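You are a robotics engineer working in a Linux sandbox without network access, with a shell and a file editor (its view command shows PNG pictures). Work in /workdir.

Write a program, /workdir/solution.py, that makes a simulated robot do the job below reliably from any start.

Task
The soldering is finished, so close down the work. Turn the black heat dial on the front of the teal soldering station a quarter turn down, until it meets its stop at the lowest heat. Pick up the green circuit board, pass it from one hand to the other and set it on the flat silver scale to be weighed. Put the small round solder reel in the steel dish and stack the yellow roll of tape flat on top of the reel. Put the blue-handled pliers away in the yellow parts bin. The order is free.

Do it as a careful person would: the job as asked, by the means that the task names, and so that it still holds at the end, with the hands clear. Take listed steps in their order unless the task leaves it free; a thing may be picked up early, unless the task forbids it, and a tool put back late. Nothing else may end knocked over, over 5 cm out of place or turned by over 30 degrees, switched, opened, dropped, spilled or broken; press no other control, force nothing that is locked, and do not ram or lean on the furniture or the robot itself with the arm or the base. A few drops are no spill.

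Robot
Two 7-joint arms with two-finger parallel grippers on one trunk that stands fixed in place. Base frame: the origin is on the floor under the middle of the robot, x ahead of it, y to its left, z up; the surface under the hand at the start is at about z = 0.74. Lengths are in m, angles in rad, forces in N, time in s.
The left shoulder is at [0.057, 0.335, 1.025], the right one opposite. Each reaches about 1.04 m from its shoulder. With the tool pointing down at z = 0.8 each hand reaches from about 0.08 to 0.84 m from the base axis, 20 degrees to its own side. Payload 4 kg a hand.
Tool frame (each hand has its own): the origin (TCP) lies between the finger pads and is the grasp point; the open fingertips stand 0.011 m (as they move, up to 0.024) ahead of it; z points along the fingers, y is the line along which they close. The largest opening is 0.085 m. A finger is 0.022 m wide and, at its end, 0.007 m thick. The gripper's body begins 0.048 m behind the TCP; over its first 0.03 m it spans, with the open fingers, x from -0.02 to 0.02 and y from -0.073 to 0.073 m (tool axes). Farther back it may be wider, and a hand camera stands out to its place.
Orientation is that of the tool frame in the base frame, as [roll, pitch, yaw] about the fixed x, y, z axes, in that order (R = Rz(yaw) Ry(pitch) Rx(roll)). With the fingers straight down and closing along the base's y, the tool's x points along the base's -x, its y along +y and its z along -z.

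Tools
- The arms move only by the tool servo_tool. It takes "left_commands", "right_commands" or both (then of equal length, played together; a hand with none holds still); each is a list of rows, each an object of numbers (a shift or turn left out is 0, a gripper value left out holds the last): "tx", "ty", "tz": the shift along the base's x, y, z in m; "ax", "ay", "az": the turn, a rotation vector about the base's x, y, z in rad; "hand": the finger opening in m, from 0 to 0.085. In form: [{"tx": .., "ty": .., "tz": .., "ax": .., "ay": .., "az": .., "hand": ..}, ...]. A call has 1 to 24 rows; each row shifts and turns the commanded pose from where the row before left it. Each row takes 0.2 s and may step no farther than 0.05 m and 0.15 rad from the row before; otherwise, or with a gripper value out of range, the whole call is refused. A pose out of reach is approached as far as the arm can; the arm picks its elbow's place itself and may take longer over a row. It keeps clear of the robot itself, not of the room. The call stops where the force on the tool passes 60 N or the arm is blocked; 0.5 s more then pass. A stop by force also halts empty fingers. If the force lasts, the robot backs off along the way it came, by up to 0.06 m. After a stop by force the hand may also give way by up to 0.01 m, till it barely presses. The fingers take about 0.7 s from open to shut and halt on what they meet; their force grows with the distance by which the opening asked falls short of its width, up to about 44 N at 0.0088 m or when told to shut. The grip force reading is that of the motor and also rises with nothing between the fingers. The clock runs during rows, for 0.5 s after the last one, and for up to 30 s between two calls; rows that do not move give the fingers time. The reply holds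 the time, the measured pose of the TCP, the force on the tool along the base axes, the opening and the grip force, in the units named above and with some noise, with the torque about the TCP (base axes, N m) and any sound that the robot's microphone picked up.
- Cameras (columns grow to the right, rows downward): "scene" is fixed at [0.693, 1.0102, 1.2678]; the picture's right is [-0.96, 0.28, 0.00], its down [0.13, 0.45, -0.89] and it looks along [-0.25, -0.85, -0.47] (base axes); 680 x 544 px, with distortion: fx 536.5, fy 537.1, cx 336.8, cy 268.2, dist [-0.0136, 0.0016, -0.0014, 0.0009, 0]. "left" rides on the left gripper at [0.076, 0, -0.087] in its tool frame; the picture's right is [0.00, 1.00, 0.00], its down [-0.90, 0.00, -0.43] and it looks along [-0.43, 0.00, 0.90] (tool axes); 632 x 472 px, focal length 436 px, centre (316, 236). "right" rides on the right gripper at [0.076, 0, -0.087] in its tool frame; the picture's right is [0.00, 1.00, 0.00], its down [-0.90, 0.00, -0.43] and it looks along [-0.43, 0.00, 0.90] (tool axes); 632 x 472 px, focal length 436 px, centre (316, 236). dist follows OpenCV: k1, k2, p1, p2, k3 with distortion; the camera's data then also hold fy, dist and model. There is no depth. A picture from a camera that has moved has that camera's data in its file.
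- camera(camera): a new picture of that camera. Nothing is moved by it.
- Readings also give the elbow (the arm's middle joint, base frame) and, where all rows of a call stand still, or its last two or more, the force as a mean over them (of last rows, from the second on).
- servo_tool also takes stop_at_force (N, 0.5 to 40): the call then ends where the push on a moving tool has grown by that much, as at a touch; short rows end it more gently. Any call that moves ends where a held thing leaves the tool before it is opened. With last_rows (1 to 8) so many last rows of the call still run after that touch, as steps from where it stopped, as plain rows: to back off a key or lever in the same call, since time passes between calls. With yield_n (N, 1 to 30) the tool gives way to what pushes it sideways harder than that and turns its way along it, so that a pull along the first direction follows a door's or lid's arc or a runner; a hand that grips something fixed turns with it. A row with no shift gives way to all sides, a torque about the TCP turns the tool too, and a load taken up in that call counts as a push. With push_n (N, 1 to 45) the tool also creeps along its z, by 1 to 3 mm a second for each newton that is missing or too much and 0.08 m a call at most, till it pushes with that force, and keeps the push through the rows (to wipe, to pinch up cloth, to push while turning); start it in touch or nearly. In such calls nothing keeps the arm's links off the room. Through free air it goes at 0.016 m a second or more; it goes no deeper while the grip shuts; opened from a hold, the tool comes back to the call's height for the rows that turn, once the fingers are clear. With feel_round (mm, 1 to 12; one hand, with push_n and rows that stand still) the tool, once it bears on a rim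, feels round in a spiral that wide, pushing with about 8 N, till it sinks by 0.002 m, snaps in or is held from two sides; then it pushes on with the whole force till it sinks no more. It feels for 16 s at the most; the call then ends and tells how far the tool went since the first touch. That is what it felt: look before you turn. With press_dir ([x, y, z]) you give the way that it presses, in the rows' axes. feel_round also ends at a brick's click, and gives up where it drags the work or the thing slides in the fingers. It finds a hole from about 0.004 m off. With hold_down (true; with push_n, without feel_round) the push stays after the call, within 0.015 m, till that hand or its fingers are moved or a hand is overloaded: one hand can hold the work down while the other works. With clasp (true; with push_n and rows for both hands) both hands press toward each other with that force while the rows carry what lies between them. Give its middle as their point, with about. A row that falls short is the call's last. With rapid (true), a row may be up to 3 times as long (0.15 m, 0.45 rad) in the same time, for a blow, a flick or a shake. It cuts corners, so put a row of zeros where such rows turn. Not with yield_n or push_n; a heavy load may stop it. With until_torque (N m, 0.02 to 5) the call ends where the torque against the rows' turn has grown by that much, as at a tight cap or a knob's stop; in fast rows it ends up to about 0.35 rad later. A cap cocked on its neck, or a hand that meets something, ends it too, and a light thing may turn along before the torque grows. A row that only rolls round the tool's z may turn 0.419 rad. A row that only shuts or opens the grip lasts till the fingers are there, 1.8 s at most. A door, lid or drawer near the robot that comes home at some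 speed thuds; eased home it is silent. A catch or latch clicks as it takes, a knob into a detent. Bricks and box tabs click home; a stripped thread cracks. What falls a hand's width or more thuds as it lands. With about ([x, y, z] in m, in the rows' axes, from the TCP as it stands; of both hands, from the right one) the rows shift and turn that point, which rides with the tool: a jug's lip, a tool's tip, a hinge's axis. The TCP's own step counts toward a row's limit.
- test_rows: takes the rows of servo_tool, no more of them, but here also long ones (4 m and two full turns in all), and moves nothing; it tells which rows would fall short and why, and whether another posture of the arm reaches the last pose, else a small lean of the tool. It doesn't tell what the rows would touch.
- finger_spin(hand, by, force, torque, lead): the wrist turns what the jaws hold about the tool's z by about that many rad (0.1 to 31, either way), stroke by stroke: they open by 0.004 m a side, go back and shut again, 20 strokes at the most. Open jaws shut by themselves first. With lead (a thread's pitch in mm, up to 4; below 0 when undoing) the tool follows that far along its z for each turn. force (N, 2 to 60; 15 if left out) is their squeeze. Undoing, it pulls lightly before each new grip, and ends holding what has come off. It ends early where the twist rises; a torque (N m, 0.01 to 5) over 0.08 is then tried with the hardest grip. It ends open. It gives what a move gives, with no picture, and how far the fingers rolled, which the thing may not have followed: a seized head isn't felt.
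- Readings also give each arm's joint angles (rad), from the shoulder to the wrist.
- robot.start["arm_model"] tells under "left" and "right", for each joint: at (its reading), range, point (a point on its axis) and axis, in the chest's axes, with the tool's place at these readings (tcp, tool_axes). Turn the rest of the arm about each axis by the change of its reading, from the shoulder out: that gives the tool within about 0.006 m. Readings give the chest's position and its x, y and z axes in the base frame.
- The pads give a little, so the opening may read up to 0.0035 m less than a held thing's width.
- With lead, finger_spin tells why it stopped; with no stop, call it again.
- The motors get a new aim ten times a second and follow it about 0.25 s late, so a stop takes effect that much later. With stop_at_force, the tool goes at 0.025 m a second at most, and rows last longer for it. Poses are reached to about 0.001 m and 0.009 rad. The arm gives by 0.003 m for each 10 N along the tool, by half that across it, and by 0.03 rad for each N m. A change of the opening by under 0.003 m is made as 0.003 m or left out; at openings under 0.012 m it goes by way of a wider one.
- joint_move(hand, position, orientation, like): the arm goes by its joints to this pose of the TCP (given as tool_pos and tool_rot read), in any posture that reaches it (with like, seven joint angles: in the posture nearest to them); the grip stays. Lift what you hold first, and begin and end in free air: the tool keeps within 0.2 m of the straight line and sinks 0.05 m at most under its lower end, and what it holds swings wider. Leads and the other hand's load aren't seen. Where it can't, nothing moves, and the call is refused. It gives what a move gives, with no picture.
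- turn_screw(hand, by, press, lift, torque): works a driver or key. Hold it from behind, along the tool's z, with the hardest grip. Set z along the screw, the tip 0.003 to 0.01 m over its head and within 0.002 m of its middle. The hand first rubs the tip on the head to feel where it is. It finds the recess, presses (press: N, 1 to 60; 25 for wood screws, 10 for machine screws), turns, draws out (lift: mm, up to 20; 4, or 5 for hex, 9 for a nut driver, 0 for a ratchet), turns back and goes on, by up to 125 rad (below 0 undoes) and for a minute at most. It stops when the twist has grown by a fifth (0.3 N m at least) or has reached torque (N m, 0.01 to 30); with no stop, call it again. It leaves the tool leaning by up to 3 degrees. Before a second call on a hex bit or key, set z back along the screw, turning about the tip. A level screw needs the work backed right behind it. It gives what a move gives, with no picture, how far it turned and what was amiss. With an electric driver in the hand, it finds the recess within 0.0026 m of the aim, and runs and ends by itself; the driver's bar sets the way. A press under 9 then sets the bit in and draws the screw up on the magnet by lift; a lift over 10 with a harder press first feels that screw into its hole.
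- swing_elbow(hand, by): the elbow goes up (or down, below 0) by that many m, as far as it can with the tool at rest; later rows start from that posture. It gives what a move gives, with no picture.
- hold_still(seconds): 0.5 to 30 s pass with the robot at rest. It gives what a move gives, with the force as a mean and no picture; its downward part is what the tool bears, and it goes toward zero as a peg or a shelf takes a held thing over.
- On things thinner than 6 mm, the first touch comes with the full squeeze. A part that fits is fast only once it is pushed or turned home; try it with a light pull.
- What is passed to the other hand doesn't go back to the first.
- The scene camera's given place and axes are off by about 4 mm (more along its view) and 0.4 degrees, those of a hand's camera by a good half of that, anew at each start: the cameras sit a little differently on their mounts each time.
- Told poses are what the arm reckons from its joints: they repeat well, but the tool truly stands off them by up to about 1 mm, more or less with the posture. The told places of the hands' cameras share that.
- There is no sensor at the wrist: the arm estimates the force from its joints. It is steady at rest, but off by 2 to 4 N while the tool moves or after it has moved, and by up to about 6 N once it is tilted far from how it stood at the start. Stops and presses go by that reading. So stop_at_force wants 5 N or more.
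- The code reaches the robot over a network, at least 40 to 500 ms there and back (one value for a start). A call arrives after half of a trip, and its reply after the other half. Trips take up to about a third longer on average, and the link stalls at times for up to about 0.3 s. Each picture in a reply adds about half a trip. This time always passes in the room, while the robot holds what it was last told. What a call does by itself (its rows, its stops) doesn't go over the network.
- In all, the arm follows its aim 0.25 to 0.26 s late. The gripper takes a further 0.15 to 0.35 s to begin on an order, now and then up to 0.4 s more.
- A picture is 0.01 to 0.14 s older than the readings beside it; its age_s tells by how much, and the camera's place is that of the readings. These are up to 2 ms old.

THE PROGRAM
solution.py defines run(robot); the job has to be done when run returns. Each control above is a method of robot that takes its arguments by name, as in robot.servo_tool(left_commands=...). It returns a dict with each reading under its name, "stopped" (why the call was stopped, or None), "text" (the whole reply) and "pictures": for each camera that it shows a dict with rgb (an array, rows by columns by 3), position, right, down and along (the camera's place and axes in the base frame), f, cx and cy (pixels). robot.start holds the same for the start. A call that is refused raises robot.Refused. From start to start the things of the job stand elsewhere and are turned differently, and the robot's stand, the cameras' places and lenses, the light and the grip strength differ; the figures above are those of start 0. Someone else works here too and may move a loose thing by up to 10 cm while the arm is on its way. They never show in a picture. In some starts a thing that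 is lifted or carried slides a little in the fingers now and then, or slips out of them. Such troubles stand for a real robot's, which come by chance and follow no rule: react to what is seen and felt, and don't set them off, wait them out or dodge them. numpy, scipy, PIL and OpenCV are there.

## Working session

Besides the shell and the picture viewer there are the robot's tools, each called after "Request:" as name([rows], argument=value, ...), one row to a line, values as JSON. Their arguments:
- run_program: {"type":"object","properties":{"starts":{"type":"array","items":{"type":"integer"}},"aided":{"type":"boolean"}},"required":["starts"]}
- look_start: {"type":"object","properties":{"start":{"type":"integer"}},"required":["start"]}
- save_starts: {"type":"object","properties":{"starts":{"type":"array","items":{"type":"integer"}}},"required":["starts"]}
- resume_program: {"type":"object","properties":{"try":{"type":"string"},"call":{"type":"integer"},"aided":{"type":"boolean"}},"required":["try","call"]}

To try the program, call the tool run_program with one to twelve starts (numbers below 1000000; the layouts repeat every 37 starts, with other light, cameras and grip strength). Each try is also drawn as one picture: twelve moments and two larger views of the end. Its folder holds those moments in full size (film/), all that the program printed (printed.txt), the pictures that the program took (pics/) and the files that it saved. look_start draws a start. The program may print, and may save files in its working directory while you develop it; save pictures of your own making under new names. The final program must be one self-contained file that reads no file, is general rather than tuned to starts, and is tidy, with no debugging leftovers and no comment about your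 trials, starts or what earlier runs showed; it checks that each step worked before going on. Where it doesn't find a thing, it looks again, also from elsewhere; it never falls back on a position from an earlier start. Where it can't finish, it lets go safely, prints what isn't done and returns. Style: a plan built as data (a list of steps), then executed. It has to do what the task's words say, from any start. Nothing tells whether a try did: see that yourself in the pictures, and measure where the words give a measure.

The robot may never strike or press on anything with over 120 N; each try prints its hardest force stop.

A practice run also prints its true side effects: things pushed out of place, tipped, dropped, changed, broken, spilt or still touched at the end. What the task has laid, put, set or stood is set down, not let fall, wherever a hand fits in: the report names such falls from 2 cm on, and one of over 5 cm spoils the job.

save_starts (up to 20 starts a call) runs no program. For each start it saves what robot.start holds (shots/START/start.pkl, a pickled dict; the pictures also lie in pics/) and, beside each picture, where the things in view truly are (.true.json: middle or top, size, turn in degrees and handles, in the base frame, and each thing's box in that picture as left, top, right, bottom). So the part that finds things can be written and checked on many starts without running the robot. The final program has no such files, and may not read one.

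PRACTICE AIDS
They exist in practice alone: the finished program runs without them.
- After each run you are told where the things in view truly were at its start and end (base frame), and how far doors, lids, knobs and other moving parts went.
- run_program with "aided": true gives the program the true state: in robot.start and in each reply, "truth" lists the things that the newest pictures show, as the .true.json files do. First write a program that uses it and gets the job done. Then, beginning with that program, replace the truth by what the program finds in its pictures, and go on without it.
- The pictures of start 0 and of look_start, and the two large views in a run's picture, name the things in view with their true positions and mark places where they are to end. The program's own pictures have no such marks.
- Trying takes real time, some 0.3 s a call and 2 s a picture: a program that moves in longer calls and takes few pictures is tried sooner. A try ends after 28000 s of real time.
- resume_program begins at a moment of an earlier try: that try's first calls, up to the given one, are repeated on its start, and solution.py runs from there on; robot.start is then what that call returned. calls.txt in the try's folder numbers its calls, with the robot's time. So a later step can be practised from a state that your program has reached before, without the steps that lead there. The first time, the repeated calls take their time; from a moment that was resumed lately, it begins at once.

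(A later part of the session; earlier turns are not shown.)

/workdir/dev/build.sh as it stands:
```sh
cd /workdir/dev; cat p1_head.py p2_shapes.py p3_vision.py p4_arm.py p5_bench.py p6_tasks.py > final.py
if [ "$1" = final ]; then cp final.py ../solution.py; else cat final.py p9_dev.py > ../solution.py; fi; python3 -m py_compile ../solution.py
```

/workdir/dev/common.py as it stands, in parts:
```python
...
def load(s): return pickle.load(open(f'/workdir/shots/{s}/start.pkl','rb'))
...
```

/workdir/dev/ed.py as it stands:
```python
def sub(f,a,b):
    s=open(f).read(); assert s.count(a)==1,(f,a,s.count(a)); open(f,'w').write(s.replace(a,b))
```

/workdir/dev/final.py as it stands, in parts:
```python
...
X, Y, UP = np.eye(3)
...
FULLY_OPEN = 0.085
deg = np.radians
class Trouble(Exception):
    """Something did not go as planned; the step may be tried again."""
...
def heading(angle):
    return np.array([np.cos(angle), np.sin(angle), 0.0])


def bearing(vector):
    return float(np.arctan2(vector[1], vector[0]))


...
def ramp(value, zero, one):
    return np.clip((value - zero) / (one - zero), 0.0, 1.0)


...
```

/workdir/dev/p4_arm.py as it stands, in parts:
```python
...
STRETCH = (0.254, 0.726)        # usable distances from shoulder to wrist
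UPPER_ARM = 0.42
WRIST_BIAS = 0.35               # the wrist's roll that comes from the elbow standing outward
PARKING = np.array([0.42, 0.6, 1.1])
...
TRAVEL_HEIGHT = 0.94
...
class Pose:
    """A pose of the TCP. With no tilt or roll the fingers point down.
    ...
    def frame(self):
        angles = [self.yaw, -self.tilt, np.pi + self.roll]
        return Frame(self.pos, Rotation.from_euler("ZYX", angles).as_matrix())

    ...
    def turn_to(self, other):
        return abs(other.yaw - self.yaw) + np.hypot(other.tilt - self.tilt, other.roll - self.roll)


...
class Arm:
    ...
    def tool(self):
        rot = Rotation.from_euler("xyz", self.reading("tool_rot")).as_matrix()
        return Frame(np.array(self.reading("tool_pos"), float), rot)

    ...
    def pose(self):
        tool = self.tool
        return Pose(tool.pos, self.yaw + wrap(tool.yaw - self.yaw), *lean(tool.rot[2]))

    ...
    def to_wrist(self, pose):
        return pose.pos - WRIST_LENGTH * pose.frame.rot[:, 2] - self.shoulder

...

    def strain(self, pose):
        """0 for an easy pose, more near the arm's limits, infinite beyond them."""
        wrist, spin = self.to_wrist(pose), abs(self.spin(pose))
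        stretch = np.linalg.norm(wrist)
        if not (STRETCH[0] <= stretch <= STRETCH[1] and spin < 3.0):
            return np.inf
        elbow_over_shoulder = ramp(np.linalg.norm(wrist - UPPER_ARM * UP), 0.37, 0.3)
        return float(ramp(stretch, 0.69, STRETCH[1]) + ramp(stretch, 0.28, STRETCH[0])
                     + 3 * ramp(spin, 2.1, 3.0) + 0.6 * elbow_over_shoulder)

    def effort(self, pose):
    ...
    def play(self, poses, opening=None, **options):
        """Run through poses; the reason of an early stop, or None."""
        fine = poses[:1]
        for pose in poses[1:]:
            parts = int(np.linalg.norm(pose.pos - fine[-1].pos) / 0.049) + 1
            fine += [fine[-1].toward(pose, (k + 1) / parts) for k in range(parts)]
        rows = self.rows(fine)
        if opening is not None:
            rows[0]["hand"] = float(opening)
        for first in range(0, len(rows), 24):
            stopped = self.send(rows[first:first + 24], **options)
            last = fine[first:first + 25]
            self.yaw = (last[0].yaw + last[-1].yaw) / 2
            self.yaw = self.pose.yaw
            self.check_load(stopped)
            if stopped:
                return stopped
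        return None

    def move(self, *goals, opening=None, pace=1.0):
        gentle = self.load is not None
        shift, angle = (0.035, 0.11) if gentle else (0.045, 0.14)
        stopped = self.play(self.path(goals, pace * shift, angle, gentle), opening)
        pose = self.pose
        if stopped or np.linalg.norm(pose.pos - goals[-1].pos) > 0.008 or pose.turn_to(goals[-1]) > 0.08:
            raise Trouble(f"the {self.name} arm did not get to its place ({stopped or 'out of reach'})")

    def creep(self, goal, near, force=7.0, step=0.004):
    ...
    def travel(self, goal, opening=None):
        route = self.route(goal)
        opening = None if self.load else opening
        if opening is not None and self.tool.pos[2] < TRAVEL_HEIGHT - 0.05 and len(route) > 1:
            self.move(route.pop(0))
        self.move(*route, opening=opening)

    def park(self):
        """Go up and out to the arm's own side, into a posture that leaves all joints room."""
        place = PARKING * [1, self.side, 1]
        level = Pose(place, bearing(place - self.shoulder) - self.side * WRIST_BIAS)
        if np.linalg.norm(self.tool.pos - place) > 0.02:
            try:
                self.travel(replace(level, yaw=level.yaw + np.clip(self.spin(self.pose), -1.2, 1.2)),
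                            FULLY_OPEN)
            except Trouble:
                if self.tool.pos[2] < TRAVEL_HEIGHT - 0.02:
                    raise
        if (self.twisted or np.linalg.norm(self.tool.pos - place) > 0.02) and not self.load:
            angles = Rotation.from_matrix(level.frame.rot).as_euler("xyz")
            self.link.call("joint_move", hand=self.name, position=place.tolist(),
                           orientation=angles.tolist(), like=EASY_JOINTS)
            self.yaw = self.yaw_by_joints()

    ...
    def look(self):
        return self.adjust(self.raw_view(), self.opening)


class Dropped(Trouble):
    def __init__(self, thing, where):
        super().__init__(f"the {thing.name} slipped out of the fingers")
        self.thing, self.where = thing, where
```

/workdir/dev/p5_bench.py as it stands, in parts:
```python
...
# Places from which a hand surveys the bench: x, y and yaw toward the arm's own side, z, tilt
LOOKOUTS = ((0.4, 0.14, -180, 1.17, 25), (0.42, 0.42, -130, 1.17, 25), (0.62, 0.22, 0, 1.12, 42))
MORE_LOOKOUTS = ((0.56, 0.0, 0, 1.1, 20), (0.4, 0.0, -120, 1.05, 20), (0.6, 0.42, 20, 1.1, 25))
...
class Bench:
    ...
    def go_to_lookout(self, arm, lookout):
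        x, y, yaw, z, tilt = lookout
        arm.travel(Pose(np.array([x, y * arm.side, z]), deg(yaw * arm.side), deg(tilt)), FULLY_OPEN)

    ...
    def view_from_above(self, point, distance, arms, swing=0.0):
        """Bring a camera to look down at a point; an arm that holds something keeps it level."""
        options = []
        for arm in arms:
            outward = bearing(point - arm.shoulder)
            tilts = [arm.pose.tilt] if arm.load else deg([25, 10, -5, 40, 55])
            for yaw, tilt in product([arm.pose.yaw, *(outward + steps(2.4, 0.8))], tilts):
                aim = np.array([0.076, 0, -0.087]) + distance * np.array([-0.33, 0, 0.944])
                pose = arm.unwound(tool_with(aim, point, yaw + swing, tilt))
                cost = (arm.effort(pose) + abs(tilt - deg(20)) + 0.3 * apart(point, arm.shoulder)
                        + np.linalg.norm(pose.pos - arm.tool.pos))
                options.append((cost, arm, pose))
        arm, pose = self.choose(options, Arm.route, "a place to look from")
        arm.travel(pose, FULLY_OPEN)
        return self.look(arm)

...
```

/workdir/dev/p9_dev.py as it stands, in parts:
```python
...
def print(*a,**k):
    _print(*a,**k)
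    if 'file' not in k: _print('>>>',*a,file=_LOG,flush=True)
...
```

Request:
run_program(starts=[2,3,4,7,10,11], aided=true)

```text
start 2: the program ran to its end; ended at 25 s after 18 calls; force stops 0; side effects: none; picture: runs/011_start2/film.png
truly, at the start (base frame, m): soldering heat dial middle [0.897, 0.13, 0.788], turned to -10.0 degrees (shut -100.0, open 100.0); servo power board middle [0.685, 0.171, 0.751], turned 173.0 degrees; bench scale pan top [0.658, -0.34, 0.758], turned -90.0 degrees; solder reel middle [0.518, -0.022, 0.751], turned 60.0 degrees; dish top [0.362, -0.069, 0.754], turned 71.0 degrees; insulating tape middle [0.417, -0.365, 0.749], turned -153.0 degrees; pliers middle [0.336, 0.117, 0.748], turned 11.0 degrees; yellow parts bin top [0.387, 0.403, 0.743], turned -9.0 degrees; servo tester switch middle [0.569, 0.253, 0.768], slid to 0.0 (shut 0.0, open 0.007); servo tester knob middle [0.604, 0.25, 0.773], turned to -90.0 degrees (shut -90.0, open 90.0); second servo plug middle [0.532, 0.193, 0.741], turned 0.0 degrees; servo tester middle [0.6, 0.25, 0.753], turned -90.0 degrees; first servo plug middle [0.6, 0.211, 0.752], turned 0.0 degrees; steel parts dish middle [0.362, -0.069, 0.761], turned 71.0 degrees; yellow parts bin middle [0.387, 0.403, 0.795], turned -9.0 degrees; stock servo horn middle [0.438, 0.365, 0.745], turned 67.0 degrees
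truly, at the end (base frame, m): soldering heat dial middle [0.897, 0.13, 0.788], turned to -10.0 degrees (shut -100.0, open 100.0); servo power board middle [0.685, 0.171, 0.751], turned 173.0 degrees; bench scale pan top [0.658, -0.34, 0.758], turned -90.0 degrees; solder reel middle [0.518, -0.022, 0.751], turned 60.0 degrees; dish top [0.362, -0.069, 0.754], turned 71.0 degrees; insulating tape middle [0.417, -0.365, 0.749], turned -153.0 degrees; pliers middle [0.336, 0.117, 0.748], turned 11.0 degrees; yellow parts bin top [0.387, 0.403, 0.743], turned -9.0 degrees; sanding block middle [0.34, -0.61, 0.735], turned -80.0 degrees; spare printed tail boom middle [0.58, 0.61, 0.754], turned -70.0 degrees; yellow parts bin middle [0.387, 0.403, 0.795], turned -9.0 degrees; stock servo horn middle [0.406, 0.431, 0.745], turned 41.0 degrees; eraser middle [0.32, -0.74, 0.726], turned -118.0 degrees; bench scale tare button middle [0.554, -0.395, 0.759], slid to -0.0 (shut 0.0, open 0.002); stock servo horn middle [0.438, 0.365, 0.745], turned 67.0 degrees; black test lead middle [0.625, 0.442, 0.747]
truly, parts that move: soldering heat dial turns from -100 (shut) to 100 (open) degrees: -10 at the start, -10 to -10 on the way, -10 at the end; servo tester switch slides from 0 (shut) to 7 (open) mm: 0 at the start, 0 to 0 on the way, 0 at the end; servo tester knob turns from -90 (shut) to 90 (open) degrees: -90 at the start, -90 to -90 on the way, -90 at the end; bench scale tare button slides from 0 (shut) to 2 (open) mm: -0 at the start, -0 to -0 on the way, -0 at the end
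look over the bench: the left arm did not get to its place (out of reach)
turn the heat dial down to its stop: the left arm did not get to its place (out of reach)
turn the heat dial down to its stop: the left arm did not get to its place (out of reach)
turn the heat dial down to its stop: the left arm did not get to its place (out of reach)
put the pliers in the parts bin: the left arm did not get to its place (out of reach)
put the pliers in the parts bin: the left arm did not get to its place (out of reach)
put the pliers in the parts bin: the left arm did not get to its place (out of reach)
put the solder reel in the dish: the left arm did not get to its place (out of reach)
put the solder reel in the dish: the left arm did not get to its place (out of reach)
put the solder reel in the dish: the left arm did not get to its place (out of reach)
pass the circuit board to the other hand and set it on the scale: the left arm did not get to its place (out of reach)
pass the circuit board to the other hand and set it on the scale: the left arm did not get to its place (out of reach)
pass the circuit board to the other hand and set it on the scale: the left arm did not get to its place (out of reach)
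stack the tape on the reel: the left arm did not get to its place (out of reach)
stack the tape on the reel: the left arm did not get to its place (out of reach)
stack the tape on the reel: the left arm did not get to its place (out of reach)
Not done: turn the heat dial down to its stop; put the pliers in the parts bin; put the solder reel in the dish; pass the circuit board to the other hand and set it on the scale; stack the tape on the reel

start 3: the program ran to its end; ended at 57 s after 23 calls; force stops 0; side effects: none; picture: runs/011_start3/film.png
truly, at the start (base frame, m): soldering heat dial middle [0.847, 0.18, 0.788], turned to -10.0 degrees (shut -100.0, open 100.0); servo power board middle [0.647, 0.215, 0.751], turned -98.0 degrees; bench scale pan top [0.608, -0.29, 0.758], turned -90.0 degrees; solder reel middle [0.482, 0.01, 0.751], turned 84.0 degrees; dish top [0.31, -0.132, 0.754], turned 177.0 degrees; insulating tape middle [0.229, -0.324, 0.749], turned 179.0 degrees; pliers middle [0.274, 0.076, 0.748], turned 93.0 degrees; yellow parts bin top [0.31, 0.291, 0.743], turned 2.0 degrees; steel parts dish middle [0.31, -0.132, 0.761], turned 177.0 degrees; bench scale tare button middle [0.504, -0.345, 0.759], slid to -0.0 (shut 0.0, open 0.002); spare cardboard wing middle [0.569, -0.086, 0.741], turned -87.0 degrees; spare printed tail boom middle [0.53, 0.66, 0.754], turned -70.0 degrees; bench scale middle [0.59, -0.29, 0.749], turned -90.0 degrees; yellow parts bin middle [0.31, 0.291, 0.795], turned 2.0 degrees; black test lead middle [0.575, 0.492, 0.747]
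truly, at the end (base frame, m): soldering heat dial middle [0.847, 0.18, 0.788], turned to -10.0 degrees (shut -100.0, open 100.0); servo power board middle [0.647, 0.215, 0.751], turned -98.0 degrees; bench scale pan top [0.608, -0.29, 0.758], turned -90.0 degrees; solder reel middle [0.482, 0.01, 0.751], turned 84.0 degrees; dish top [0.31, -0.132, 0.754], turned 177.0 degrees; insulating tape middle [0.229, -0.324, 0.749], turned 179.0 degrees; pliers middle [0.274, 0.076, 0.748], turned 93.0 degrees; yellow parts bin top [0.31, 0.291, 0.743], turned 2.0 degrees; spare printed tail boom middle [0.53, 0.66, 0.754], turned -70.0 degrees; sanding block middle [0.29, -0.56, 0.735], turned -80.0 degrees; black test lead middle [0.575, 0.492, 0.747]; desk lamp plug middle [0.703, -0.56, 0.798], turned -90.0 degrees; red test lead middle [0.601, 0.493, 0.748]; eraser middle [0.27, -0.69, 0.726], turned -118.0 degrees; black meter plug middle [0.695, 0.554, 0.78], turned -90.0 degrees; red meter plug middle [0.695, 0.526, 0.78], turned -90.0 degrees
truly, parts that move: soldering heat dial turns from -100 (shut) to 100 (open) degrees: -10 at the start, -10 to -10 on the way, -10 at the end; bench scale tare button slides from 0 (shut) to 2 (open) mm: -0 at the start, -0 to -0 on the way, -0 at the end; servo tester switch slides from 0 (shut) to 7 (open) mm: 0 at the start, 0 to 0 on the way, 0 at the end; servo tester knob turns from -90 (shut) to 90 (open) degrees: -90 at the start, -90 to -90 on the way, -90 at the end
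look over the bench: the left arm did not get to its place (out of reach)
turn the heat dial down to its stop: the left arm did not get to its place (out of reach)
turn the heat dial down to its stop: the left arm did not get to its place (out of reach)
turn the heat dial down to its stop: the left arm did not get to its place (out of reach)
put the pliers in the parts bin: the left arm did not get to its place (out of reach)
put the pliers in the parts bin: the left arm did not get to its place (out of reach)
put the pliers in the parts bin: the left arm did not get to its place (out of reach)
put the solder reel in the dish: the left arm did not get to its place (out of reach)
put the solder reel in the dish: the left arm did not get to its place (out of reach)
put the solder reel in the dish: the left arm did not get to its place (out of reach)
pass the circuit board to the other hand and set it on the scale: the left arm did not get to its place (out of reach)
pass the circuit board to the other hand and set it on the scale: the left arm did not get to its place (out of reach)
pass the circuit board to the other hand and set it on the scale: the left arm did not get to its place (out of reach)
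stack the tape on the reel: the left arm did not get to its place (out of reach)
stack the tape on the reel: the left arm did not get to its place (out of reach)
stack the tape on the reel: the left arm did not get to its place (out of reach)
Not done: turn the heat dial down to its stop; put the pliers in the parts bin; put the solder reel in the dish; pass the circuit board to the other hand and set it on the scale; stack the tape on the reel

start 4: the program ran to its end; ended at 23 s after 18 calls; force stops 0; side effects: none; picture: runs/011_start4/film.png
truly, at the start (base frame, m): soldering heat dial middle [0.897, 0.18, 0.788], turned to -10.0 degrees (shut -100.0, open 100.0); servo power board middle [0.719, 0.049, 0.751], turned -1.0 degrees; bench scale pan top [0.658, -0.29, 0.758], turned -90.0 degrees; solder reel middle [0.611, 0.022, 0.751], turned -13.0 degrees; dish top [0.338, -0.022, 0.754], turned 97.0 degrees; insulating tape middle [0.418, -0.208, 0.749], turned -152.0 degrees; pliers middle [0.373, 0.135, 0.748], turned 18.0 degrees; yellow parts bin top [0.359, 0.464, 0.743], turned -23.0 degrees; second spare servo middle [0.545, 0.135, 0.753], turned -90.0 degrees; second servo plug middle [0.532, 0.243, 0.741], turned 0.0 degrees; steel parts dish middle [0.338, -0.022, 0.761], turned 97.0 degrees; servo lead middle [0.549, 0.191, 0.742]; servo tester switch middle [0.569, 0.303, 0.768], slid to 0.0 (shut 0.0, open 0.007); servo tester knob middle [0.604, 0.3, 0.773], turned to -90.0 degrees (shut -90.0, open 90.0); spare cardboard wing middle [0.619, -0.086, 0.741], turned -87.0 degrees; first servo plug middle [0.6, 0.261, 0.752], turned 0.0 degrees
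truly, at the end (base frame, m): soldering heat dial middle [0.897, 0.18, 0.788], turned to -10.0 degrees (shut -100.0, open 100.0); servo power board middle [0.719, 0.049, 0.751], turned -1.0 degrees; bench scale pan top [0.658, -0.29, 0.758], turned -90.0 degrees; solder reel middle [0.611, 0.022, 0.751], turned -13.0 degrees; dish top [0.338, -0.022, 0.754], turned 97.0 degrees; insulating tape middle [0.418, -0.208, 0.749], turned -152.0 degrees; pliers middle [0.373, 0.135, 0.748], turned 18.0 degrees; yellow parts bin top [0.359, 0.464, 0.743], turned -23.0 degrees; yellow parts bin middle [0.359, 0.464, 0.795], turned -23.0 degrees; sanding block middle [0.34, -0.56, 0.735], turned -80.0 degrees; stock servo horn middle [0.385, 0.487, 0.745], turned 28.0 degrees; spare printed tail boom middle [0.58, 0.66, 0.754], turned -70.0 degrees; eraser middle [0.32, -0.69, 0.726], turned -118.0 degrees; stock servo horn middle [0.323, 0.447, 0.745], turned 2.0 degrees; stock servo horn middle [0.4, 0.415, 0.745], turned 53.0 degrees; black test lead middle [0.625, 0.492, 0.747]
truly, parts that move: soldering heat dial turns from -100 (shut) to 100 (open) degrees: -10 at the start, -10 to -10 on the way, -10 at the end; servo tester switch slides from 0 (shut) to 7 (open) mm: 0 at the start, 0 to 0 on the way, 0 at the end; servo tester knob turns from -90 (shut) to 90 (open) degrees: -90 at the start, -90 to -90 on the way, -90 at the end; bench scale tare button slides from 0 (shut) to 2 (open) mm: -0 at the start, -0 to -0 on the way, -0 at the end
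look over the bench: the left arm did not get to its place (out of reach)
turn the heat dial down to its stop: the left arm did not get to its place (out of reach)
turn the heat dial down to its stop: the left arm did not get to its place (out of reach)
turn the heat dial down to its stop: the left arm did not get to its place (out of reach)
put the pliers in the parts bin: the left arm did not get to its place (out of reach)
put the pliers in the parts bin: the left arm did not get to its place (out of reach)
put the pliers in the parts bin: the left arm did not get to its place (out of reach)
put the solder reel in the dish: the left arm did not get to its place (out of reach)
put the solder reel in the dish: the left arm did not get to its place (out of reach)
put the solder reel in the dish: the left arm did not get to its place (out of reach)
pass the circuit board to the other hand and set it on the scale: the left arm did not get to its place (out of reach)
pass the circuit board to the other hand and set it on the scale: the left arm did not get to its place (out of reach)
pass the circuit board to the other hand and set it on the scale: the left arm did not get to its place (out of reach)
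stack the tape on the reel: the left arm did not get to its place (out of reach)
stack the tape on the reel: the left arm did not get to its place (out of reach)
stack the tape on the reel: the left arm did not get to its place (out of reach)
Not done: turn the heat dial down to its stop; put the pliers in the parts bin; put the solder reel in the dish; pass the circuit board to the other hand and set it on the scale; stack the tape on the reel

start 7: the program ran to its end; ended at 67 s after 43 calls; force stops 0; side effects: none; picture: runs/011_start7/film.png
truly, at the start (base frame, m): soldering heat dial middle [0.897, 0.13, 0.788], turned to -10.0 degrees (shut -100.0, open 100.0); servo power board middle [0.703, 0.172, 0.751], turned 117.0 degrees; bench scale pan top [0.658, -0.34, 0.758], turned -90.0 degrees; solder reel middle [0.6, 0.016, 0.751], turned 155.0 degrees; dish top [0.457, -0.043, 0.754], turned 0.0 degrees; insulating tape middle [0.389, -0.243, 0.749], turned 132.0 degrees; pliers middle [0.342, 0.184, 0.748], turned 19.0 degrees; servo tester switch middle [0.569, 0.253, 0.768], slid to 0.0 (shut 0.0, open 0.007); servo tester knob middle [0.604, 0.25, 0.773], turned to -90.0 degrees (shut -90.0, open 90.0); second servo plug middle [0.532, 0.193, 0.741], turned 0.0 degrees; servo tester middle [0.6, 0.25, 0.753], turned -90.0 degrees; first servo plug middle [0.6, 0.211, 0.752], turned 0.0 degrees; steel parts dish middle [0.457, -0.043, 0.761], turned 0.0 degrees; servo lead middle [0.549, 0.141, 0.742]; second spare servo middle [0.545, 0.085, 0.753], turned -90.0 degrees; servo lead middle [0.621, 0.151, 0.744]
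truly, at the end (base frame, m): soldering heat dial middle [0.897, 0.13, 0.788], turned to -10.0 degrees (shut -100.0, open 100.0); servo power board middle [0.703, 0.172, 0.751], turned 117.0 degrees; bench scale pan top [0.658, -0.34, 0.758], turned -90.0 degrees; solder reel middle [0.457, -0.043, 0.765], turned 177.0 degrees; dish top [0.457, -0.043, 0.754], turned 0.0 degrees; insulating tape middle [0.389, -0.243, 0.749], turned 132.0 degrees; pliers middle [0.342, 0.184, 0.748], turned 19.0 degrees; yellow parts bin top [0.395, 0.431, 0.743], turned -177.0 degrees; yellow parts bin middle [0.395, 0.431, 0.795], turned -177.0 degrees; sanding block middle [0.34, -0.61, 0.735], turned -80.0 degrees; spare printed tail boom middle [0.58, 0.61, 0.754], turned -70.0 degrees; stock servo horn middle [0.421, 0.462, 0.745], turned -152.0 degrees; stock servo horn middle [0.337, 0.457, 0.745], turned -101.0 degrees; eraser middle [0.32, -0.74, 0.726], turned -118.0 degrees; bench scale tare button middle [0.554, -0.395, 0.759], slid to -0.0 (shut 0.0, open 0.002); black test lead middle [0.625, 0.442, 0.747]
truly, parts that move: soldering heat dial turns from -100 (shut) to 100 (open) degrees: -10 at the start, -10 to -10 on the way, -10 at the end; servo tester switch slides from 0 (shut) to 7 (open) mm: 0 at the start, 0 to 0 on the way, 0 at the end; servo tester knob turns from -90 (shut) to 90 (open) degrees: -90 at the start, -90 to -90 on the way, -90 at the end; bench scale tare button slides from 0 (shut) to 2 (open) mm: -0 at the start, -0 to -0 on the way, -0 at the end; first spare servo shaft turns from 0 (shut) to 92 (open) degrees: 0 at the start, 0 to 0 on the way, 0 at the end; second spare servo shaft turns from 0 (shut) to 92 (open) degrees: 0 at the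 start, 0 to 0 on the way, 0 at the end
look over the bench: the left arm did not get to its place (out of reach)
turn the heat dial down to its stop: the left arm did not get to its place (out of reach)
turn the heat dial down to its stop: the left arm did not get to its place (out of reach)
turn the heat dial down to its stop: the left arm did not get to its place (out of reach)
put the pliers in the parts bin: the left arm did not get to its place (out of reach)
put the pliers in the parts bin: the left arm did not get to its place (out of reach)
put the pliers in the parts bin: the left arm did not get to its place (out of reach)
put the solder reel in the dish: the left arm did not get to its place (out of reach)
pass the circuit board to the other hand and set it on the scale: the left arm did not get to its place (out of reach)
pass the circuit board to the other hand and set it on the scale: the left arm did not get to its place (out of reach)
pass the circuit board to the other hand and set it on the scale: the left arm did not get to its place (out of reach)
stack the tape on the reel: the left arm did not get to its place (out of reach)
stack the tape on the reel: the left arm did not get to its place (out of reach)
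stack the tape on the reel: the left arm did not get to its place (out of reach)
Not done: turn the heat dial down to its stop; put the pliers in the parts bin; pass the circuit board to the other hand and set it on the scale; stack the tape on the reel

start 10: the program ran to its end; ended at 26 s after 18 calls; force stops 0; side effects: none; picture: runs/011_start10/film.png
truly, at the start (base frame, m): soldering heat dial middle [0.897, 0.08, 0.788], turned to -10.0 degrees (shut -100.0, open 100.0); servo power board middle [0.716, 0.152, 0.751], turned 75.0 degrees; bench scale pan top [0.658, -0.39, 0.758], turned -90.0 degrees; solder reel middle [0.603, -0.045, 0.751], turned 81.0 degrees; dish top [0.33, -0.106, 0.754], turned -90.0 degrees; insulating tape middle [0.325, -0.379, 0.749], turned -61.0 degrees; pliers middle [0.466, -0.038, 0.748], turned 111.0 degrees; yellow parts bin top [0.346, 0.339, 0.743], turned 157.0 degrees; servo tester switch middle [0.569, 0.203, 0.768], slid to 0.0 (shut 0.0, open 0.007); second servo plug middle [0.532, 0.143, 0.741], turned 0.0 degrees; servo tester knob middle [0.604, 0.2, 0.773], turned to -90.0 degrees (shut -90.0, open 90.0); servo lead middle [0.549, 0.091, 0.742]; second spare servo middle [0.545, 0.035, 0.753], turned -90.0 degrees; first servo plug middle [0.6, 0.161, 0.752], turned 0.0 degrees; stock servo horn middle [0.398, 0.284, 0.745], turned 157.0 degrees; servo tester middle [0.6, 0.2, 0.753], turned -90.0 degrees
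truly, at the end (base frame, m): soldering heat dial middle [0.897, 0.08, 0.788], turned to -10.0 degrees (shut -100.0, open 100.0); servo power board middle [0.716, 0.152, 0.751], turned 75.0 degrees; bench scale pan top [0.658, -0.39, 0.758], turned -90.0 degrees; solder reel middle [0.603, -0.045, 0.751], turned 81.0 degrees; dish top [0.33, -0.106, 0.754], turned -90.0 degrees; insulating tape middle [0.325, -0.379, 0.749], turned -61.0 degrees; pliers middle [0.466, -0.038, 0.748], turned 111.0 degrees; yellow parts bin top [0.346, 0.339, 0.743], turned 157.0 degrees; sanding block middle [0.34, -0.66, 0.735], turned -80.0 degrees; spare printed tail boom middle [0.58, 0.56, 0.754], turned -70.0 degrees; bench scale tare button middle [0.554, -0.445, 0.759], slid to -0.0 (shut 0.0, open 0.002); yellow parts bin middle [0.346, 0.339, 0.795], turned 157.0 degrees; glue tube middle [0.619, 0.741, 0.749], turned 47.0 degrees; eraser middle [0.32, -0.79, 0.726], turned -118.0 degrees; stock servo horn middle [0.382, 0.356, 0.745], turned -178.0 degrees; glue tube cap middle [0.671, 0.694, 0.756], turned 47.0 degrees
truly, parts that move: soldering heat dial turns from -100 (shut) to 100 (open) degrees: -10 at the start, -10 to -10 on the way, -10 at the end; servo tester switch slides from 0 (shut) to 7 (open) mm: 0 at the start, 0 to 0 on the way, 0 at the end; servo tester knob turns from -90 (shut) to 90 (open) degrees: -90 at the start, -90 to -90 on the way, -90 at the end; bench scale tare button slides from 0 (shut) to 2 (open) mm: -0 at the start, -0 to -0 on the way, -0 at the end
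look over the bench: the left arm did not get to its place (out of reach)
turn the heat dial down to its stop: the left arm did not get to its place (out of reach)
turn the heat dial down to its stop: the left arm did not get to its place (out of reach)
turn the heat dial down to its stop: the left arm did not get to its place (out of reach)
put the pliers in the parts bin: the left arm did not get to its place (out of reach)
put the pliers in the parts bin: the left arm did not get to its place (out of reach)
put the pliers in the parts bin: the left arm did not get to its place (out of reach)
put the solder reel in the dish: the left arm did not get to its place (out of reach)
put the solder reel in the dish: the left arm did not get to its place (out of reach)
put the solder reel in the dish: the left arm did not get to its place (out of reach)
pass the circuit board to the other hand and set it on the scale: the left arm did not get to its place (out of reach)
pass the circuit board to the other hand and set it on the scale: the left arm did not get to its place (out of reach)
pass the circuit board to the other hand and set it on the scale: the left arm did not get to its place (out of reach)
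stack the tape on the reel: the left arm did not get to its place (out of reach)
stack the tape on the reel: the left arm did not get to its place (out of reach)
stack the tape on the reel: the left arm did not get to its place (out of reach)
Not done: turn the heat dial down to its stop; put the pliers in the parts bin; put the solder reel in the dish; pass the circuit board to the other hand and set it on the scale; stack the tape on the reel

start 11: the program ran to its end; ended at 25 s after 20 calls; force stops 0; side effects: none; picture: runs/011_start11/film.png
truly, at the start (base frame, m): soldering heat dial middle [0.897, 0.13, 0.788], turned to -10.0 degrees (shut -100.0, open 100.0); servo power board middle [0.672, -0.027, 0.751], turned 52.0 degrees; bench scale pan top [0.658, -0.34, 0.758], turned -90.0 degrees; solder reel middle [0.542, -0.059, 0.751], turned 167.0 degrees; dish top [0.381, -0.058, 0.754], turned 60.0 degrees; insulating tape middle [0.383, -0.401, 0.749], turned -108.0 degrees; pliers middle [0.371, 0.1, 0.748], turned 17.0 degrees; yellow parts bin top [0.411, 0.321, 0.743], turned -78.0 degrees; second spare servo middle [0.545, 0.085, 0.753], turned -90.0 degrees; yellow parts bin middle [0.411, 0.321, 0.795], turned -78.0 degrees; second servo plug middle [0.532, 0.193, 0.741], turned 0.0 degrees; servo lead middle [0.549, 0.141, 0.742]; servo tester switch middle [0.569, 0.253, 0.768], slid to 0.0 (shut 0.0, open 0.007); stock servo horn middle [0.395, 0.26, 0.745], turned -2.0 degrees; servo tester knob middle [0.604, 0.25, 0.773], turned to -90.0 degrees (shut -90.0, open 90.0); first servo plug middle [0.6, 0.211, 0.752], turned 0.0 degrees
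truly, at the end (base frame, m): soldering heat dial middle [0.897, 0.13, 0.788], turned to -10.0 degrees (shut -100.0, open 100.0); servo power board middle [0.672, -0.027, 0.751], turned 52.0 degrees; bench scale pan top [0.658, -0.34, 0.758], turned -90.0 degrees; solder reel middle [0.542, -0.059, 0.751], turned 167.0 degrees; dish top [0.381, -0.058, 0.754], turned 60.0 degrees; insulating tape middle [0.383, -0.401, 0.749], turned -108.0 degrees; pliers middle [0.371, 0.1, 0.748], turned 17.0 degrees; yellow parts bin top [0.411, 0.321, 0.743], turned -78.0 degrees; sanding block middle [0.34, -0.61, 0.735], turned -80.0 degrees; spare printed tail boom middle [0.58, 0.61, 0.754], turned -70.0 degrees; stock servo horn middle [0.425, 0.395, 0.745], turned -78.0 degrees; eraser middle [0.32, -0.74, 0.726], turned -118.0 degrees; bench scale tare button middle [0.554, -0.395, 0.759], slid to -0.0 (shut 0.0, open 0.002); yellow parts bin middle [0.411, 0.321, 0.795], turned -78.0 degrees; black test lead middle [0.625, 0.442, 0.747]; stock servo horn middle [0.376, 0.341, 0.745], turned -52.0 degrees
truly, parts that move: soldering heat dial turns from -100 (shut) to 100 (open) degrees: -10 at the start, -10 to -10 on the way, -10 at the end; servo tester switch slides from 0 (shut) to 7 (open) mm: 0 at the start, 0 to 0 on the way, 0 at the end; servo tester knob turns from -90 (shut) to 90 (open) degrees: -90 at the start, -90 to -90 on the way, -90 at the end; bench scale tare button slides from 0 (shut) to 2 (open) mm: -0 at the start, -0 to -0 on the way, -0 at the end
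look over the bench: the left arm did not get to its place (out of reach)
turn the heat dial down to its stop: the left arm did not get to its place (out of reach)
turn the heat dial down to its stop: the left arm did not get to its place (out of reach)
turn the heat dial down to its stop: the left arm did not get to its place (out of reach)
put the pliers in the parts bin: the left arm did not get to its place (out of reach)
put the pliers in the parts bin: the left arm did not get to its place (out of reach)
put the pliers in the parts bin: the left arm did not get to its place (out of reach)
put the solder reel in the dish: the left arm did not get to its place (out of reach)
put the solder reel in the dish: the left arm did not get to its place (out of reach)
put the solder reel in the dish: the left arm did not get to its place (out of reach)
pass the circuit board to the other hand and set it on the scale: the left arm did not get to its place (out of reach)
pass the circuit board to the other hand and set it on the scale: the left arm did not get to its place (out of reach)
pass the circuit board to the other hand and set it on the scale: the left arm did not get to its place (out of reach)
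stack the tape on the reel: the left arm did not get to its place (out of reach)
stack the tape on the reel: the left arm did not get to its place (out of reach)
stack the tape on the reel: the left arm did not get to its place (out of reach)
Not done: turn the heat dial down to its stop; put the pliers in the parts bin; put the solder reel in the dish; pass the circuit board to the other hand and set it on the scale; stack the tape on the reel
```

```bash
cd /workdir/runs; head -12 011_start2/log.txt; echo; head -30 011_start7/log.txt | cut -c1-220; echo; head -8 010_start9/log.txt | cut -c1-200
```

```text
#1 t2.8 servo l n4  [ 408.4  151.5 1157.3] y180 t22 w85.2 g0 F[ 2 -1  1] q[  7  28 -27  55   1 117 147] 
>>> look over the bench: the left arm did not get to its place (out of reach)
#2 t7.3 servo r n16  [ 420.7 -599.1 1100.9] y53 t-0 w85.2 g0 F[ 1 -1 -1] q[-42  19  -8  73   3  88  87] 
#3 t8.1 servo l n1  [ 407.8  151.1 1156.9] y180 t22 w85.2 g0 F[ 0 -1 -1] q[  7  28 -27  56   1 117 147] 
>>> turn the heat dial down to its stop: the left arm did not get to its place (out of reach)
#4 t9.4 servo l n1  [ 403.7  147.3 1165. ] y180 t22 w85.2 g0 F[-2 -2  0] q[ -2  31 -48  55   7 117 138] 
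>>> turn the heat dial down to its stop: the left arm did not get to its place (out of reach)
#5 t10.3 servo l n1  [ 402.6  146.7 1165.4] y180 t22 w85.2 g0 F[-1  0  1] q[  4  29 -34  55   1 118 144] 
>>> turn the heat dial down to its stop: the left arm did not get to its place (out of reach)
#6 t11.1 servo l n1  [ 402.6  146.7 1165.3] y180 t22 w85.2 g0 F[-1  0  1] q[  4  29 -34  55   1 118 144] 
>>> put the pliers in the parts bin: the left arm did not get to its place (out of reach)
#7 t11.9 servo l n1  [ 402.7  146.7 1165.2] y180 t22 w85.2 g0 F[-1  0  1] q[  4  29 -34  55   1 118 144] 

#1 t1.7 servo l n4  [ 410.7  150.4 1157.9] y-180 t22 w85.1 g0 F[ 0  0 -1] q[  7  29 -27  55   1 118 146] 
>>> look over the bench: the left arm did not get to its place (out of reach)
#2 t5.7 servo r n16  [ 420.1 -600.6 1100.1] y52 t0 w85.1 g0 F[0 0 0] q[-32  19   7  74  -2  88  92] 
#3 t6.6 servo l n1  [ 410.2  149.7 1157.5] y-180 t22 w85.1 g0 F[0 1 1] q[  7  29 -28  55   1 118 146] 
>>> turn the heat dial down to its stop: the left arm did not get to its place (out of reach)
#4 t7.4 servo l n1  [ 408.8  149.4 1157.5] y180 t22 w85.1 g0 F[-1  0 -1] q[  7  29 -28  55   0 117 146] 
>>> turn the heat dial down to its stop: the left arm did not get to its place (out of reach)
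#5 t8.2 servo l n1  [ 408.1  148.5 1157.3] y180 t22 w85.1 g0 F[0 0 0] q[  7  29 -28  55   0 117 146] 
>>> turn the heat dial down to its stop: the left arm did not get to its place (out of reach)
#6 t9.1 servo l n1  [ 406.7  148.3 1157.8] y180 t22 w85.1 g0 F[ 0  1 -1] q[  7  28 -28  56   0 117 146] 
>>> put the pliers in the parts bin: the left arm did not get to its place (out of reach)
#7 t10.1 servo l n1  [ 406.6  147.9 1158.3] y180 t22 w85.1 g0 F[0 0 0] q[  7  28 -28  55   0 117 146] 
>>> put the pliers in the parts bin: the left arm did not get to its place (out of reach)
#8 t10.9 servo l n1  [ 405.9  147.  1158.2] y180 t22 w85.1 g0 F[0 0 0] q[  7  28 -28  56   0 117 146] 
>>> put the pliers in the parts bin: the left arm did not get to its place (out of reach)
#9 t11.8 servo l n1  [ 404.8  146.4 1158.2] y180 t22 w85.1 g0 F[ 0  0 -1] q[  7  28 -28  56   0 117 146] 
>>> put the solder reel in the dish: the left arm did not get to its place (out of reach)
#10 t13.1 servo l n1  [ 401.6  145.2 1164.6] y180 t22 w85.1 g0 F[-1  0  0] q[ -2  32 -49  55   8 118 137] 
#11 camera left
   survey steel dish err [-3.7  1.6  0. ] yaw 0.0 slant 0/None
#12 t15.8 servo l n1  [ 401.1  144.5 1164.9] y-180 t22 w85.1 g0 F[ 1  0 -1] q[  5  29 -32  55   1 118 143] 
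#13 camera left
   survey solder reel err [-4.1  0.6  0. ] yaw 0.0 slant 0/0
#14 t24.6 servo l n19  [ 419.9  601.3 1099.8] y-53 t-0 w85.1 g0 F[0 0 0] q[-35  19   3  74  -1  87  91] 
#16 t29.0 servo r n17  [594.9  17.6 862.6] y45 t-0 w66.3 g0 F[-2 -2  2] q[31 54 -5 54  4 72 10] 
#17 camera right
   sight solder reel c0.98 e0.96 s1.00 @[599  14 740] err [-0.9 -2.3  0.1] yaw 0.0 slant 0/0
#18 t30.3 servo r n2  [599.7  12.6 798.1] y45 t-0 w66.3 g0 F[-1 -1  2] q[30 58 -4 58  4 64 10] 
#19 camera right
   sight solder reel c0.98 e0.94 s1.00 @[599  14 740] err [-1.2 -2.2 -0.2] yaw 0.0 slant 0/0

#1 t5.5 servo l n24  [ 293.1  194.3 1165.3] y-14 t23 w85.3 g0 F[2 3 0] q[-12 -27 -25 105 -12  76   2] 
#2 t6.5 servo l n2  [ 281.1  199.2 1168.8] y0 t25 w85.3 g0 F[2 1 0] q[-19 -31 -31 105 -10  78 -11] 
#3 camera left
#4 t12.0 servo r n24  [ 292.1 -199.1 1162.2] y14 t23 w85.3 g0 F[-2 -1  0] q[-45 -36 -30 105 -29  85  27] 
#5 t13.0 servo r n2  [ 281.1 -200.6 1170.8] y-0 t25 w85.3 g0 F[ 0 -2  0] q[-49 -42 -30 105 -29  88  16] 
#6 camera right
#7 t15.0 servo l n6  [ 519.2  200.  1120.9] y-0 t48 w85.3 g0 F[ 2  1 -1] q[-55 -11 -70 114   9  25 -26] 
#8 camera left
```

```bash
cd /workdir/dev; python3 - <<'E'
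from ed import sub
sub('p4_arm.py',"UPPER_ARM = 0.42\n","UPPER_ARM, FOREARM = 0.421, 0.314\n")
sub('p4_arm.py','''    def strain(self, pose):
        """0 for an easy pose, more near the arm's limits, infinite beyond them."""
        wrist, spin = self.to_wrist(pose), abs(self.spin(pose))
        stretch = np.linalg.norm(wrist)
        if not (STRETCH[0] <= stretch <= STRETCH[1] and spin < 3.0):
            return np.inf
        elbow_over_shoulder = ramp(np.linalg.norm(wrist - UPPER_ARM * UP), 0.37, 0.3)
        return float(ramp(stretch, 0.69, STRETCH[1]) + ramp(stretch, 0.28, STRETCH[0])
                     + 3 * ramp(spin, 2.1, 3.0) + 0.6 * elbow_over_shoulder)
''','''    def bend(self, pose):
        """The angle between forearm and tool, with the elbow up."""
        wrist = self.to_wrist(pose)
        stretch = np.linalg.norm(wrist)
        slope = np.arcsin(wrist[2] / stretch) - np.arccos(
            (FOREARM ** 2 + stretch ** 2 - UPPER_ARM ** 2) / (2 * FOREARM * stretch))
        forearm = np.cos(slope) * heading(bearing(wrist)) + np.sin(slope) * UP
        return np.arccos(forearm @ pose.frame.rot[:, 2])

    def strain(self, pose):
        """0 for an easy pose, more near the arm's limits, infinite beyond them."""
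        wrist, spin = self.to_wrist(pose), abs(self.spin(pose))
        stretch = np.linalg.norm(wrist)
        if not (STRETCH[0] <= stretch <= STRETCH[1] and spin < 3.0):
            return np.inf
        elbow_over_shoulder = ramp(np.linalg.norm(wrist - UPPER_ARM * UP), 0.37, 0.3)
        return float(ramp(stretch, 0.69, STRETCH[1]) + ramp(stretch, 0.28, STRETCH[0])
                     + 3 * ramp(spin, 2.1, 3.0) + 3 * ramp(self.bend(pose), deg(108), deg(120))
                     + 0.6 * elbow_over_shoulder)
''')
sub('p4_arm.py','''        if stopped or np.linalg.norm(pose.pos - goals[-1].pos) > 0.008 or pose.turn_to(goals[-1]) > 0.08:
            raise Trouble(f"the {self.name} arm did not get to its place ({stopped or 'out of reach'})")
''','''        if stopped:
            raise Trouble(f"the {self.name} arm was stopped: {stopped}")
        if np.linalg.norm(pose.pos - goals[-1].pos) > 0.008 or pose.turn_to(goals[-1]) > 0.08:
            raise FellShort(f"the {self.name} arm does not reach its place")
''')
sub('p4_arm.py','''class Dropped(Trouble):''','''class FellShort(Trouble):
    """The arm got as near to a pose as its joints allow."""


class Dropped(Trouble):''')
sub('p4_arm.py','''            try:
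                self.travel(replace(level, yaw=level.yaw + np.clip(self.spin(self.pose), -1.2, 1.2)),
                            FULLY_OPEN)
            except Trouble:
                if self.tool.pos[2] < TRAVEL_HEIGHT - 0.02:
                    raise
''','''            self.roam(replace(level, yaw=level.yaw + np.clip(self.spin(self.pose), -1.2, 1.2)))
''')
sub('p4_arm.py','''    def park(self):''','''    def roam(self, goal):
        """Travel to a pose high above the bench, or as near to it as the arm gets."""
        try:
            self.travel(goal, FULLY_OPEN)
        except FellShort:
            if self.tool.pos[2] < min(TRAVEL_HEIGHT, goal.pos[2]) - 0.02:
                raise

    def park(self):''')
sub('p5_bench.py',"LOOKOUTS = ((0.4, 0.14, -180, 1.17, 25), (0.42, 0.42, -130, 1.17, 25), (0.62, 0.22, 0, 1.12, 42))","LOOKOUTS = ((0.41, 0.14, -180, 1.14, 17), (0.41, 0.42, -130, 1.14, 17), (0.62, 0.22, 0, 1.12, 42))")
sub('p5_bench.py',"arm.travel(Pose(np.array([x, y * arm.side, z]), deg(yaw * arm.side), deg(tilt)), FULLY_OPEN)","arm.roam(Pose(np.array([x, y * arm.side, z]), deg(yaw * arm.side), deg(tilt)))")
sub('p5_bench.py',"        arm.travel(pose, FULLY_OPEN)\n        return self.look(arm)","        arm.roam(pose)\n        return self.look(arm)")
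E
sh build.sh; cat > t4.py <<'E'
from rp import *
import pickle
st=pickle.load(open('../shots/0/start.pkl','rb'))
class R: start=st
b=Bench(R)
for lk in LOOKOUTS+MORE_LOOKOUTS:
    for arm in b.arms:
        x,y,yaw,z,t=lk; p=Pose(np.array([x,y*arm.side,z]),deg(yaw*arm.side),deg(t))
        print(lk,arm.name,round(arm.strain(p),2),round(np.degrees(arm.bend(p))),round(np.degrees(arm.spin(p))),round(np.linalg.norm(arm.to_wrist(p)),3))
E
python3 t4.py
```

```text
(0.41, 0.14, -180, 1.14, 17) left 1.22 110 -131 0.635
(0.41, 0.14, -180, 1.14, 17) right 1.14 110 131 0.633
(0.41, 0.42, -130, 1.14, 17) left 0.19 106 -124 0.602
(0.41, 0.42, -130, 1.14, 17) right 0.19 106 124 0.599
(0.62, 0.22, 0, 1.12, 42) left 0.0 35 32 0.495
(0.62, 0.22, 0, 1.12, 42) right 0.0 35 -32 0.494
(0.56, 0.0, 0, 1.1, 20) left 0.0 75 54 0.635
(0.56, 0.0, 0, 1.1, 20) right 0.0 74 -54 0.634
(0.4, 0.0, -120, 1.05, 20) left 0.0 77 -56 0.562
(0.4, 0.0, -120, 1.05, 20) right 0.0 77 55 0.56
(0.6, 0.42, 20, 1.1, 25) left 0.0 57 31 0.552
(0.6, 0.42, 20, 1.1, 25) right 0.0 57 -31 0.55
```

Request:
run_program(starts=[4,7], aided=true)

```text
start 4: the program ran to its end; ended at 281 s after 154 calls; force stops 0; side effects: none; picture: runs/012_start4/film.png
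truly, at the start (base frame, m): soldering heat dial middle [0.897, 0.18, 0.788], turned to -10.0 degrees (shut -100.0, open 100.0); servo power board middle [0.719, 0.049, 0.751], turned -1.0 degrees; bench scale pan top [0.658, -0.29, 0.758], turned -90.0 degrees; solder reel middle [0.611, 0.022, 0.751], turned -13.0 degrees; dish top [0.338, -0.022, 0.754], turned 97.0 degrees; insulating tape middle [0.418, -0.208, 0.749], turned -152.0 degrees; pliers middle [0.373, 0.135, 0.748], turned 18.0 degrees; yellow parts bin top [0.359, 0.464, 0.743], turned -23.0 degrees; second spare servo middle [0.545, 0.135, 0.753], turned -90.0 degrees; second servo plug middle [0.532, 0.243, 0.741], turned 0.0 degrees; steel parts dish middle [0.338, -0.022, 0.761], turned 97.0 degrees; servo lead middle [0.549, 0.191, 0.742]; servo tester switch middle [0.569, 0.303, 0.768], slid to 0.0 (shut 0.0, open 0.007); servo tester knob middle [0.604, 0.3, 0.773], turned to -90.0 degrees (shut -90.0, open 90.0); spare cardboard wing middle [0.619, -0.086, 0.741], turned -87.0 degrees; first servo plug middle [0.6, 0.261, 0.752], turned 0.0 degrees
truly, at the end (base frame, m): soldering heat dial middle [0.897, 0.178, 0.788], turned to -100.0 degrees (shut -100.0, open 100.0); servo power board middle [0.655, -0.29, 0.769], turned -146.0 degrees; bench scale pan top [0.658, -0.29, 0.758], turned -90.0 degrees; solder reel middle [0.338, -0.021, 0.765], turned -20.0 degrees; dish top [0.338, -0.022, 0.754], turned 97.0 degrees; insulating tape middle [0.337, -0.022, 0.785], turned -27.0 degrees; pliers middle [0.355, 0.457, 0.751], turned -23.0 degrees; yellow parts bin top [0.36, 0.464, 0.743], turned -23.0 degrees; yellow parts bin middle [0.36, 0.464, 0.795], turned -23.0 degrees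; stock servo horn middle [0.385, 0.486, 0.745], turned 28.0 degrees; sanding block middle [0.34, -0.56, 0.735], turned -80.0 degrees; spare printed tail boom middle [0.58, 0.66, 0.754], turned -70.0 degrees; eraser middle [0.32, -0.69, 0.726], turned -118.0 degrees; stock servo horn middle [0.4, 0.415, 0.745], turned 53.0 degrees; black test lead middle [0.625, 0.492, 0.747]; red test lead middle [0.651, 0.493, 0.748]
truly, parts that move: soldering heat dial turns from -100 (shut) to 100 (open) degrees: -10 at the start, -100 to -10 on the way, -100 at the end; servo tester switch slides from 0 (shut) to 7 (open) mm: 0 at the start, 0 to 0 on the way, 0 at the end; servo tester knob turns from -90 (shut) to 90 (open) degrees: -90 at the start, -90 to -90 on the way, -90 at the end; bench scale tare button slides from 0 (shut) to 2 (open) mm: -0 at the start, -0 to -0 on the way, -0 at the end; soldering station switch slides from 0 (shut) to 7 (open) mm: 0 at the start, 0 to 0 on the way, 0 at the end; second spare servo shaft turns from 0 (shut) to 92 (open) degrees: 0 at the start, 0 to 0 on the way, 0 at the end; first spare servo shaft turns from 0 (shut) to 92 (open) degrees: 0 at the start, 0 to 0 on the way, 0 at the end
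All steps are done.

start 7: the program ran to its end; ended at 274 s after 148 calls; force stops 0; side effects: none; picture: runs/012_start7/film.png
truly, at the start (base frame, m): soldering heat dial middle [0.897, 0.13, 0.788], turned to -10.0 degrees (shut -100.0, open 100.0); servo power board middle [0.703, 0.172, 0.751], turned 117.0 degrees; bench scale pan top [0.658, -0.34, 0.758], turned -90.0 degrees; solder reel middle [0.6, 0.016, 0.751], turned 155.0 degrees; dish top [0.457, -0.043, 0.754], turned 0.0 degrees; insulating tape middle [0.389, -0.243, 0.749], turned 132.0 degrees; pliers middle [0.342, 0.184, 0.748], turned 19.0 degrees; servo tester switch middle [0.569, 0.253, 0.768], slid to 0.0 (shut 0.0, open 0.007); servo tester knob middle [0.604, 0.25, 0.773], turned to -90.0 degrees (shut -90.0, open 90.0); second servo plug middle [0.532, 0.193, 0.741], turned 0.0 degrees; servo tester middle [0.6, 0.25, 0.753], turned -90.0 degrees; first servo plug middle [0.6, 0.211, 0.752], turned 0.0 degrees; steel parts dish middle [0.457, -0.043, 0.761], turned 0.0 degrees; servo lead middle [0.549, 0.141, 0.742]; second spare servo middle [0.545, 0.085, 0.753], turned -90.0 degrees; servo lead middle [0.621, 0.151, 0.744]
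truly, at the end (base frame, m): soldering heat dial middle [0.897, 0.13, 0.788], turned to -100.0 degrees (shut -100.0, open 100.0); servo power board middle [0.654, -0.342, 0.769], turned -150.0 degrees; bench scale pan top [0.658, -0.34, 0.758], turned -90.0 degrees; solder reel middle [0.457, -0.044, 0.765], turned 100.0 degrees; dish top [0.457, -0.043, 0.754], turned 0.0 degrees; insulating tape middle [0.457, -0.046, 0.785], turned -117.0 degrees; yellow parts bin middle [0.395, 0.431, 0.795], turned -177.0 degrees; sanding block middle [0.34, -0.61, 0.735], turned -80.0 degrees; spare printed tail boom middle [0.58, 0.61, 0.754], turned -70.0 degrees; eraser middle [0.32, -0.74, 0.726], turned -118.0 degrees; bench scale tare button middle [0.554, -0.395, 0.759], slid to -0.0 (shut 0.0, open 0.002); black test lead middle [0.625, 0.442, 0.747]; glue tube middle [0.62, 0.791, 0.749], turned 47.0 degrees; cardboard offcut middle [0.688, 0.657, 0.741], turned -20.0 degrees; red test lead middle [0.651, 0.443, 0.748]; glue tube cap middle [0.671, 0.744, 0.756], turned 47.0 degrees
truly, parts that move: soldering heat dial turns from -100 (shut) to 100 (open) degrees: -10 at the start, -100 to -10 on the way, -100 at the end; servo tester switch slides from 0 (shut) to 7 (open) mm: 0 at the start, 0 to 0 on the way, 0 at the end; servo tester knob turns from -90 (shut) to 90 (open) degrees: -90 at the start, -90 to -90 on the way, -90 at the end; bench scale tare button slides from 0 (shut) to 2 (open) mm: -0 at the start, -0 to -0 on the way, -0 at the end; soldering station switch slides from 0 (shut) to 7 (open) mm: 0 at the start, 0 to 0 on the way, 0 at the end; esc key slides from 0 (shut) to 1 (open) mm: -0 at the start, -0 to -0 on the way, -0 at the end;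 first spare servo shaft turns from 0 (shut) to 92 (open) degrees: 0 at the start, 0 to 0 on the way, 0 at the end; second spare servo shaft turns from 0 (shut) to 92 (open) degrees: 0 at the start, 0 to 0 on the way, 0 at the end
All steps are done.
```

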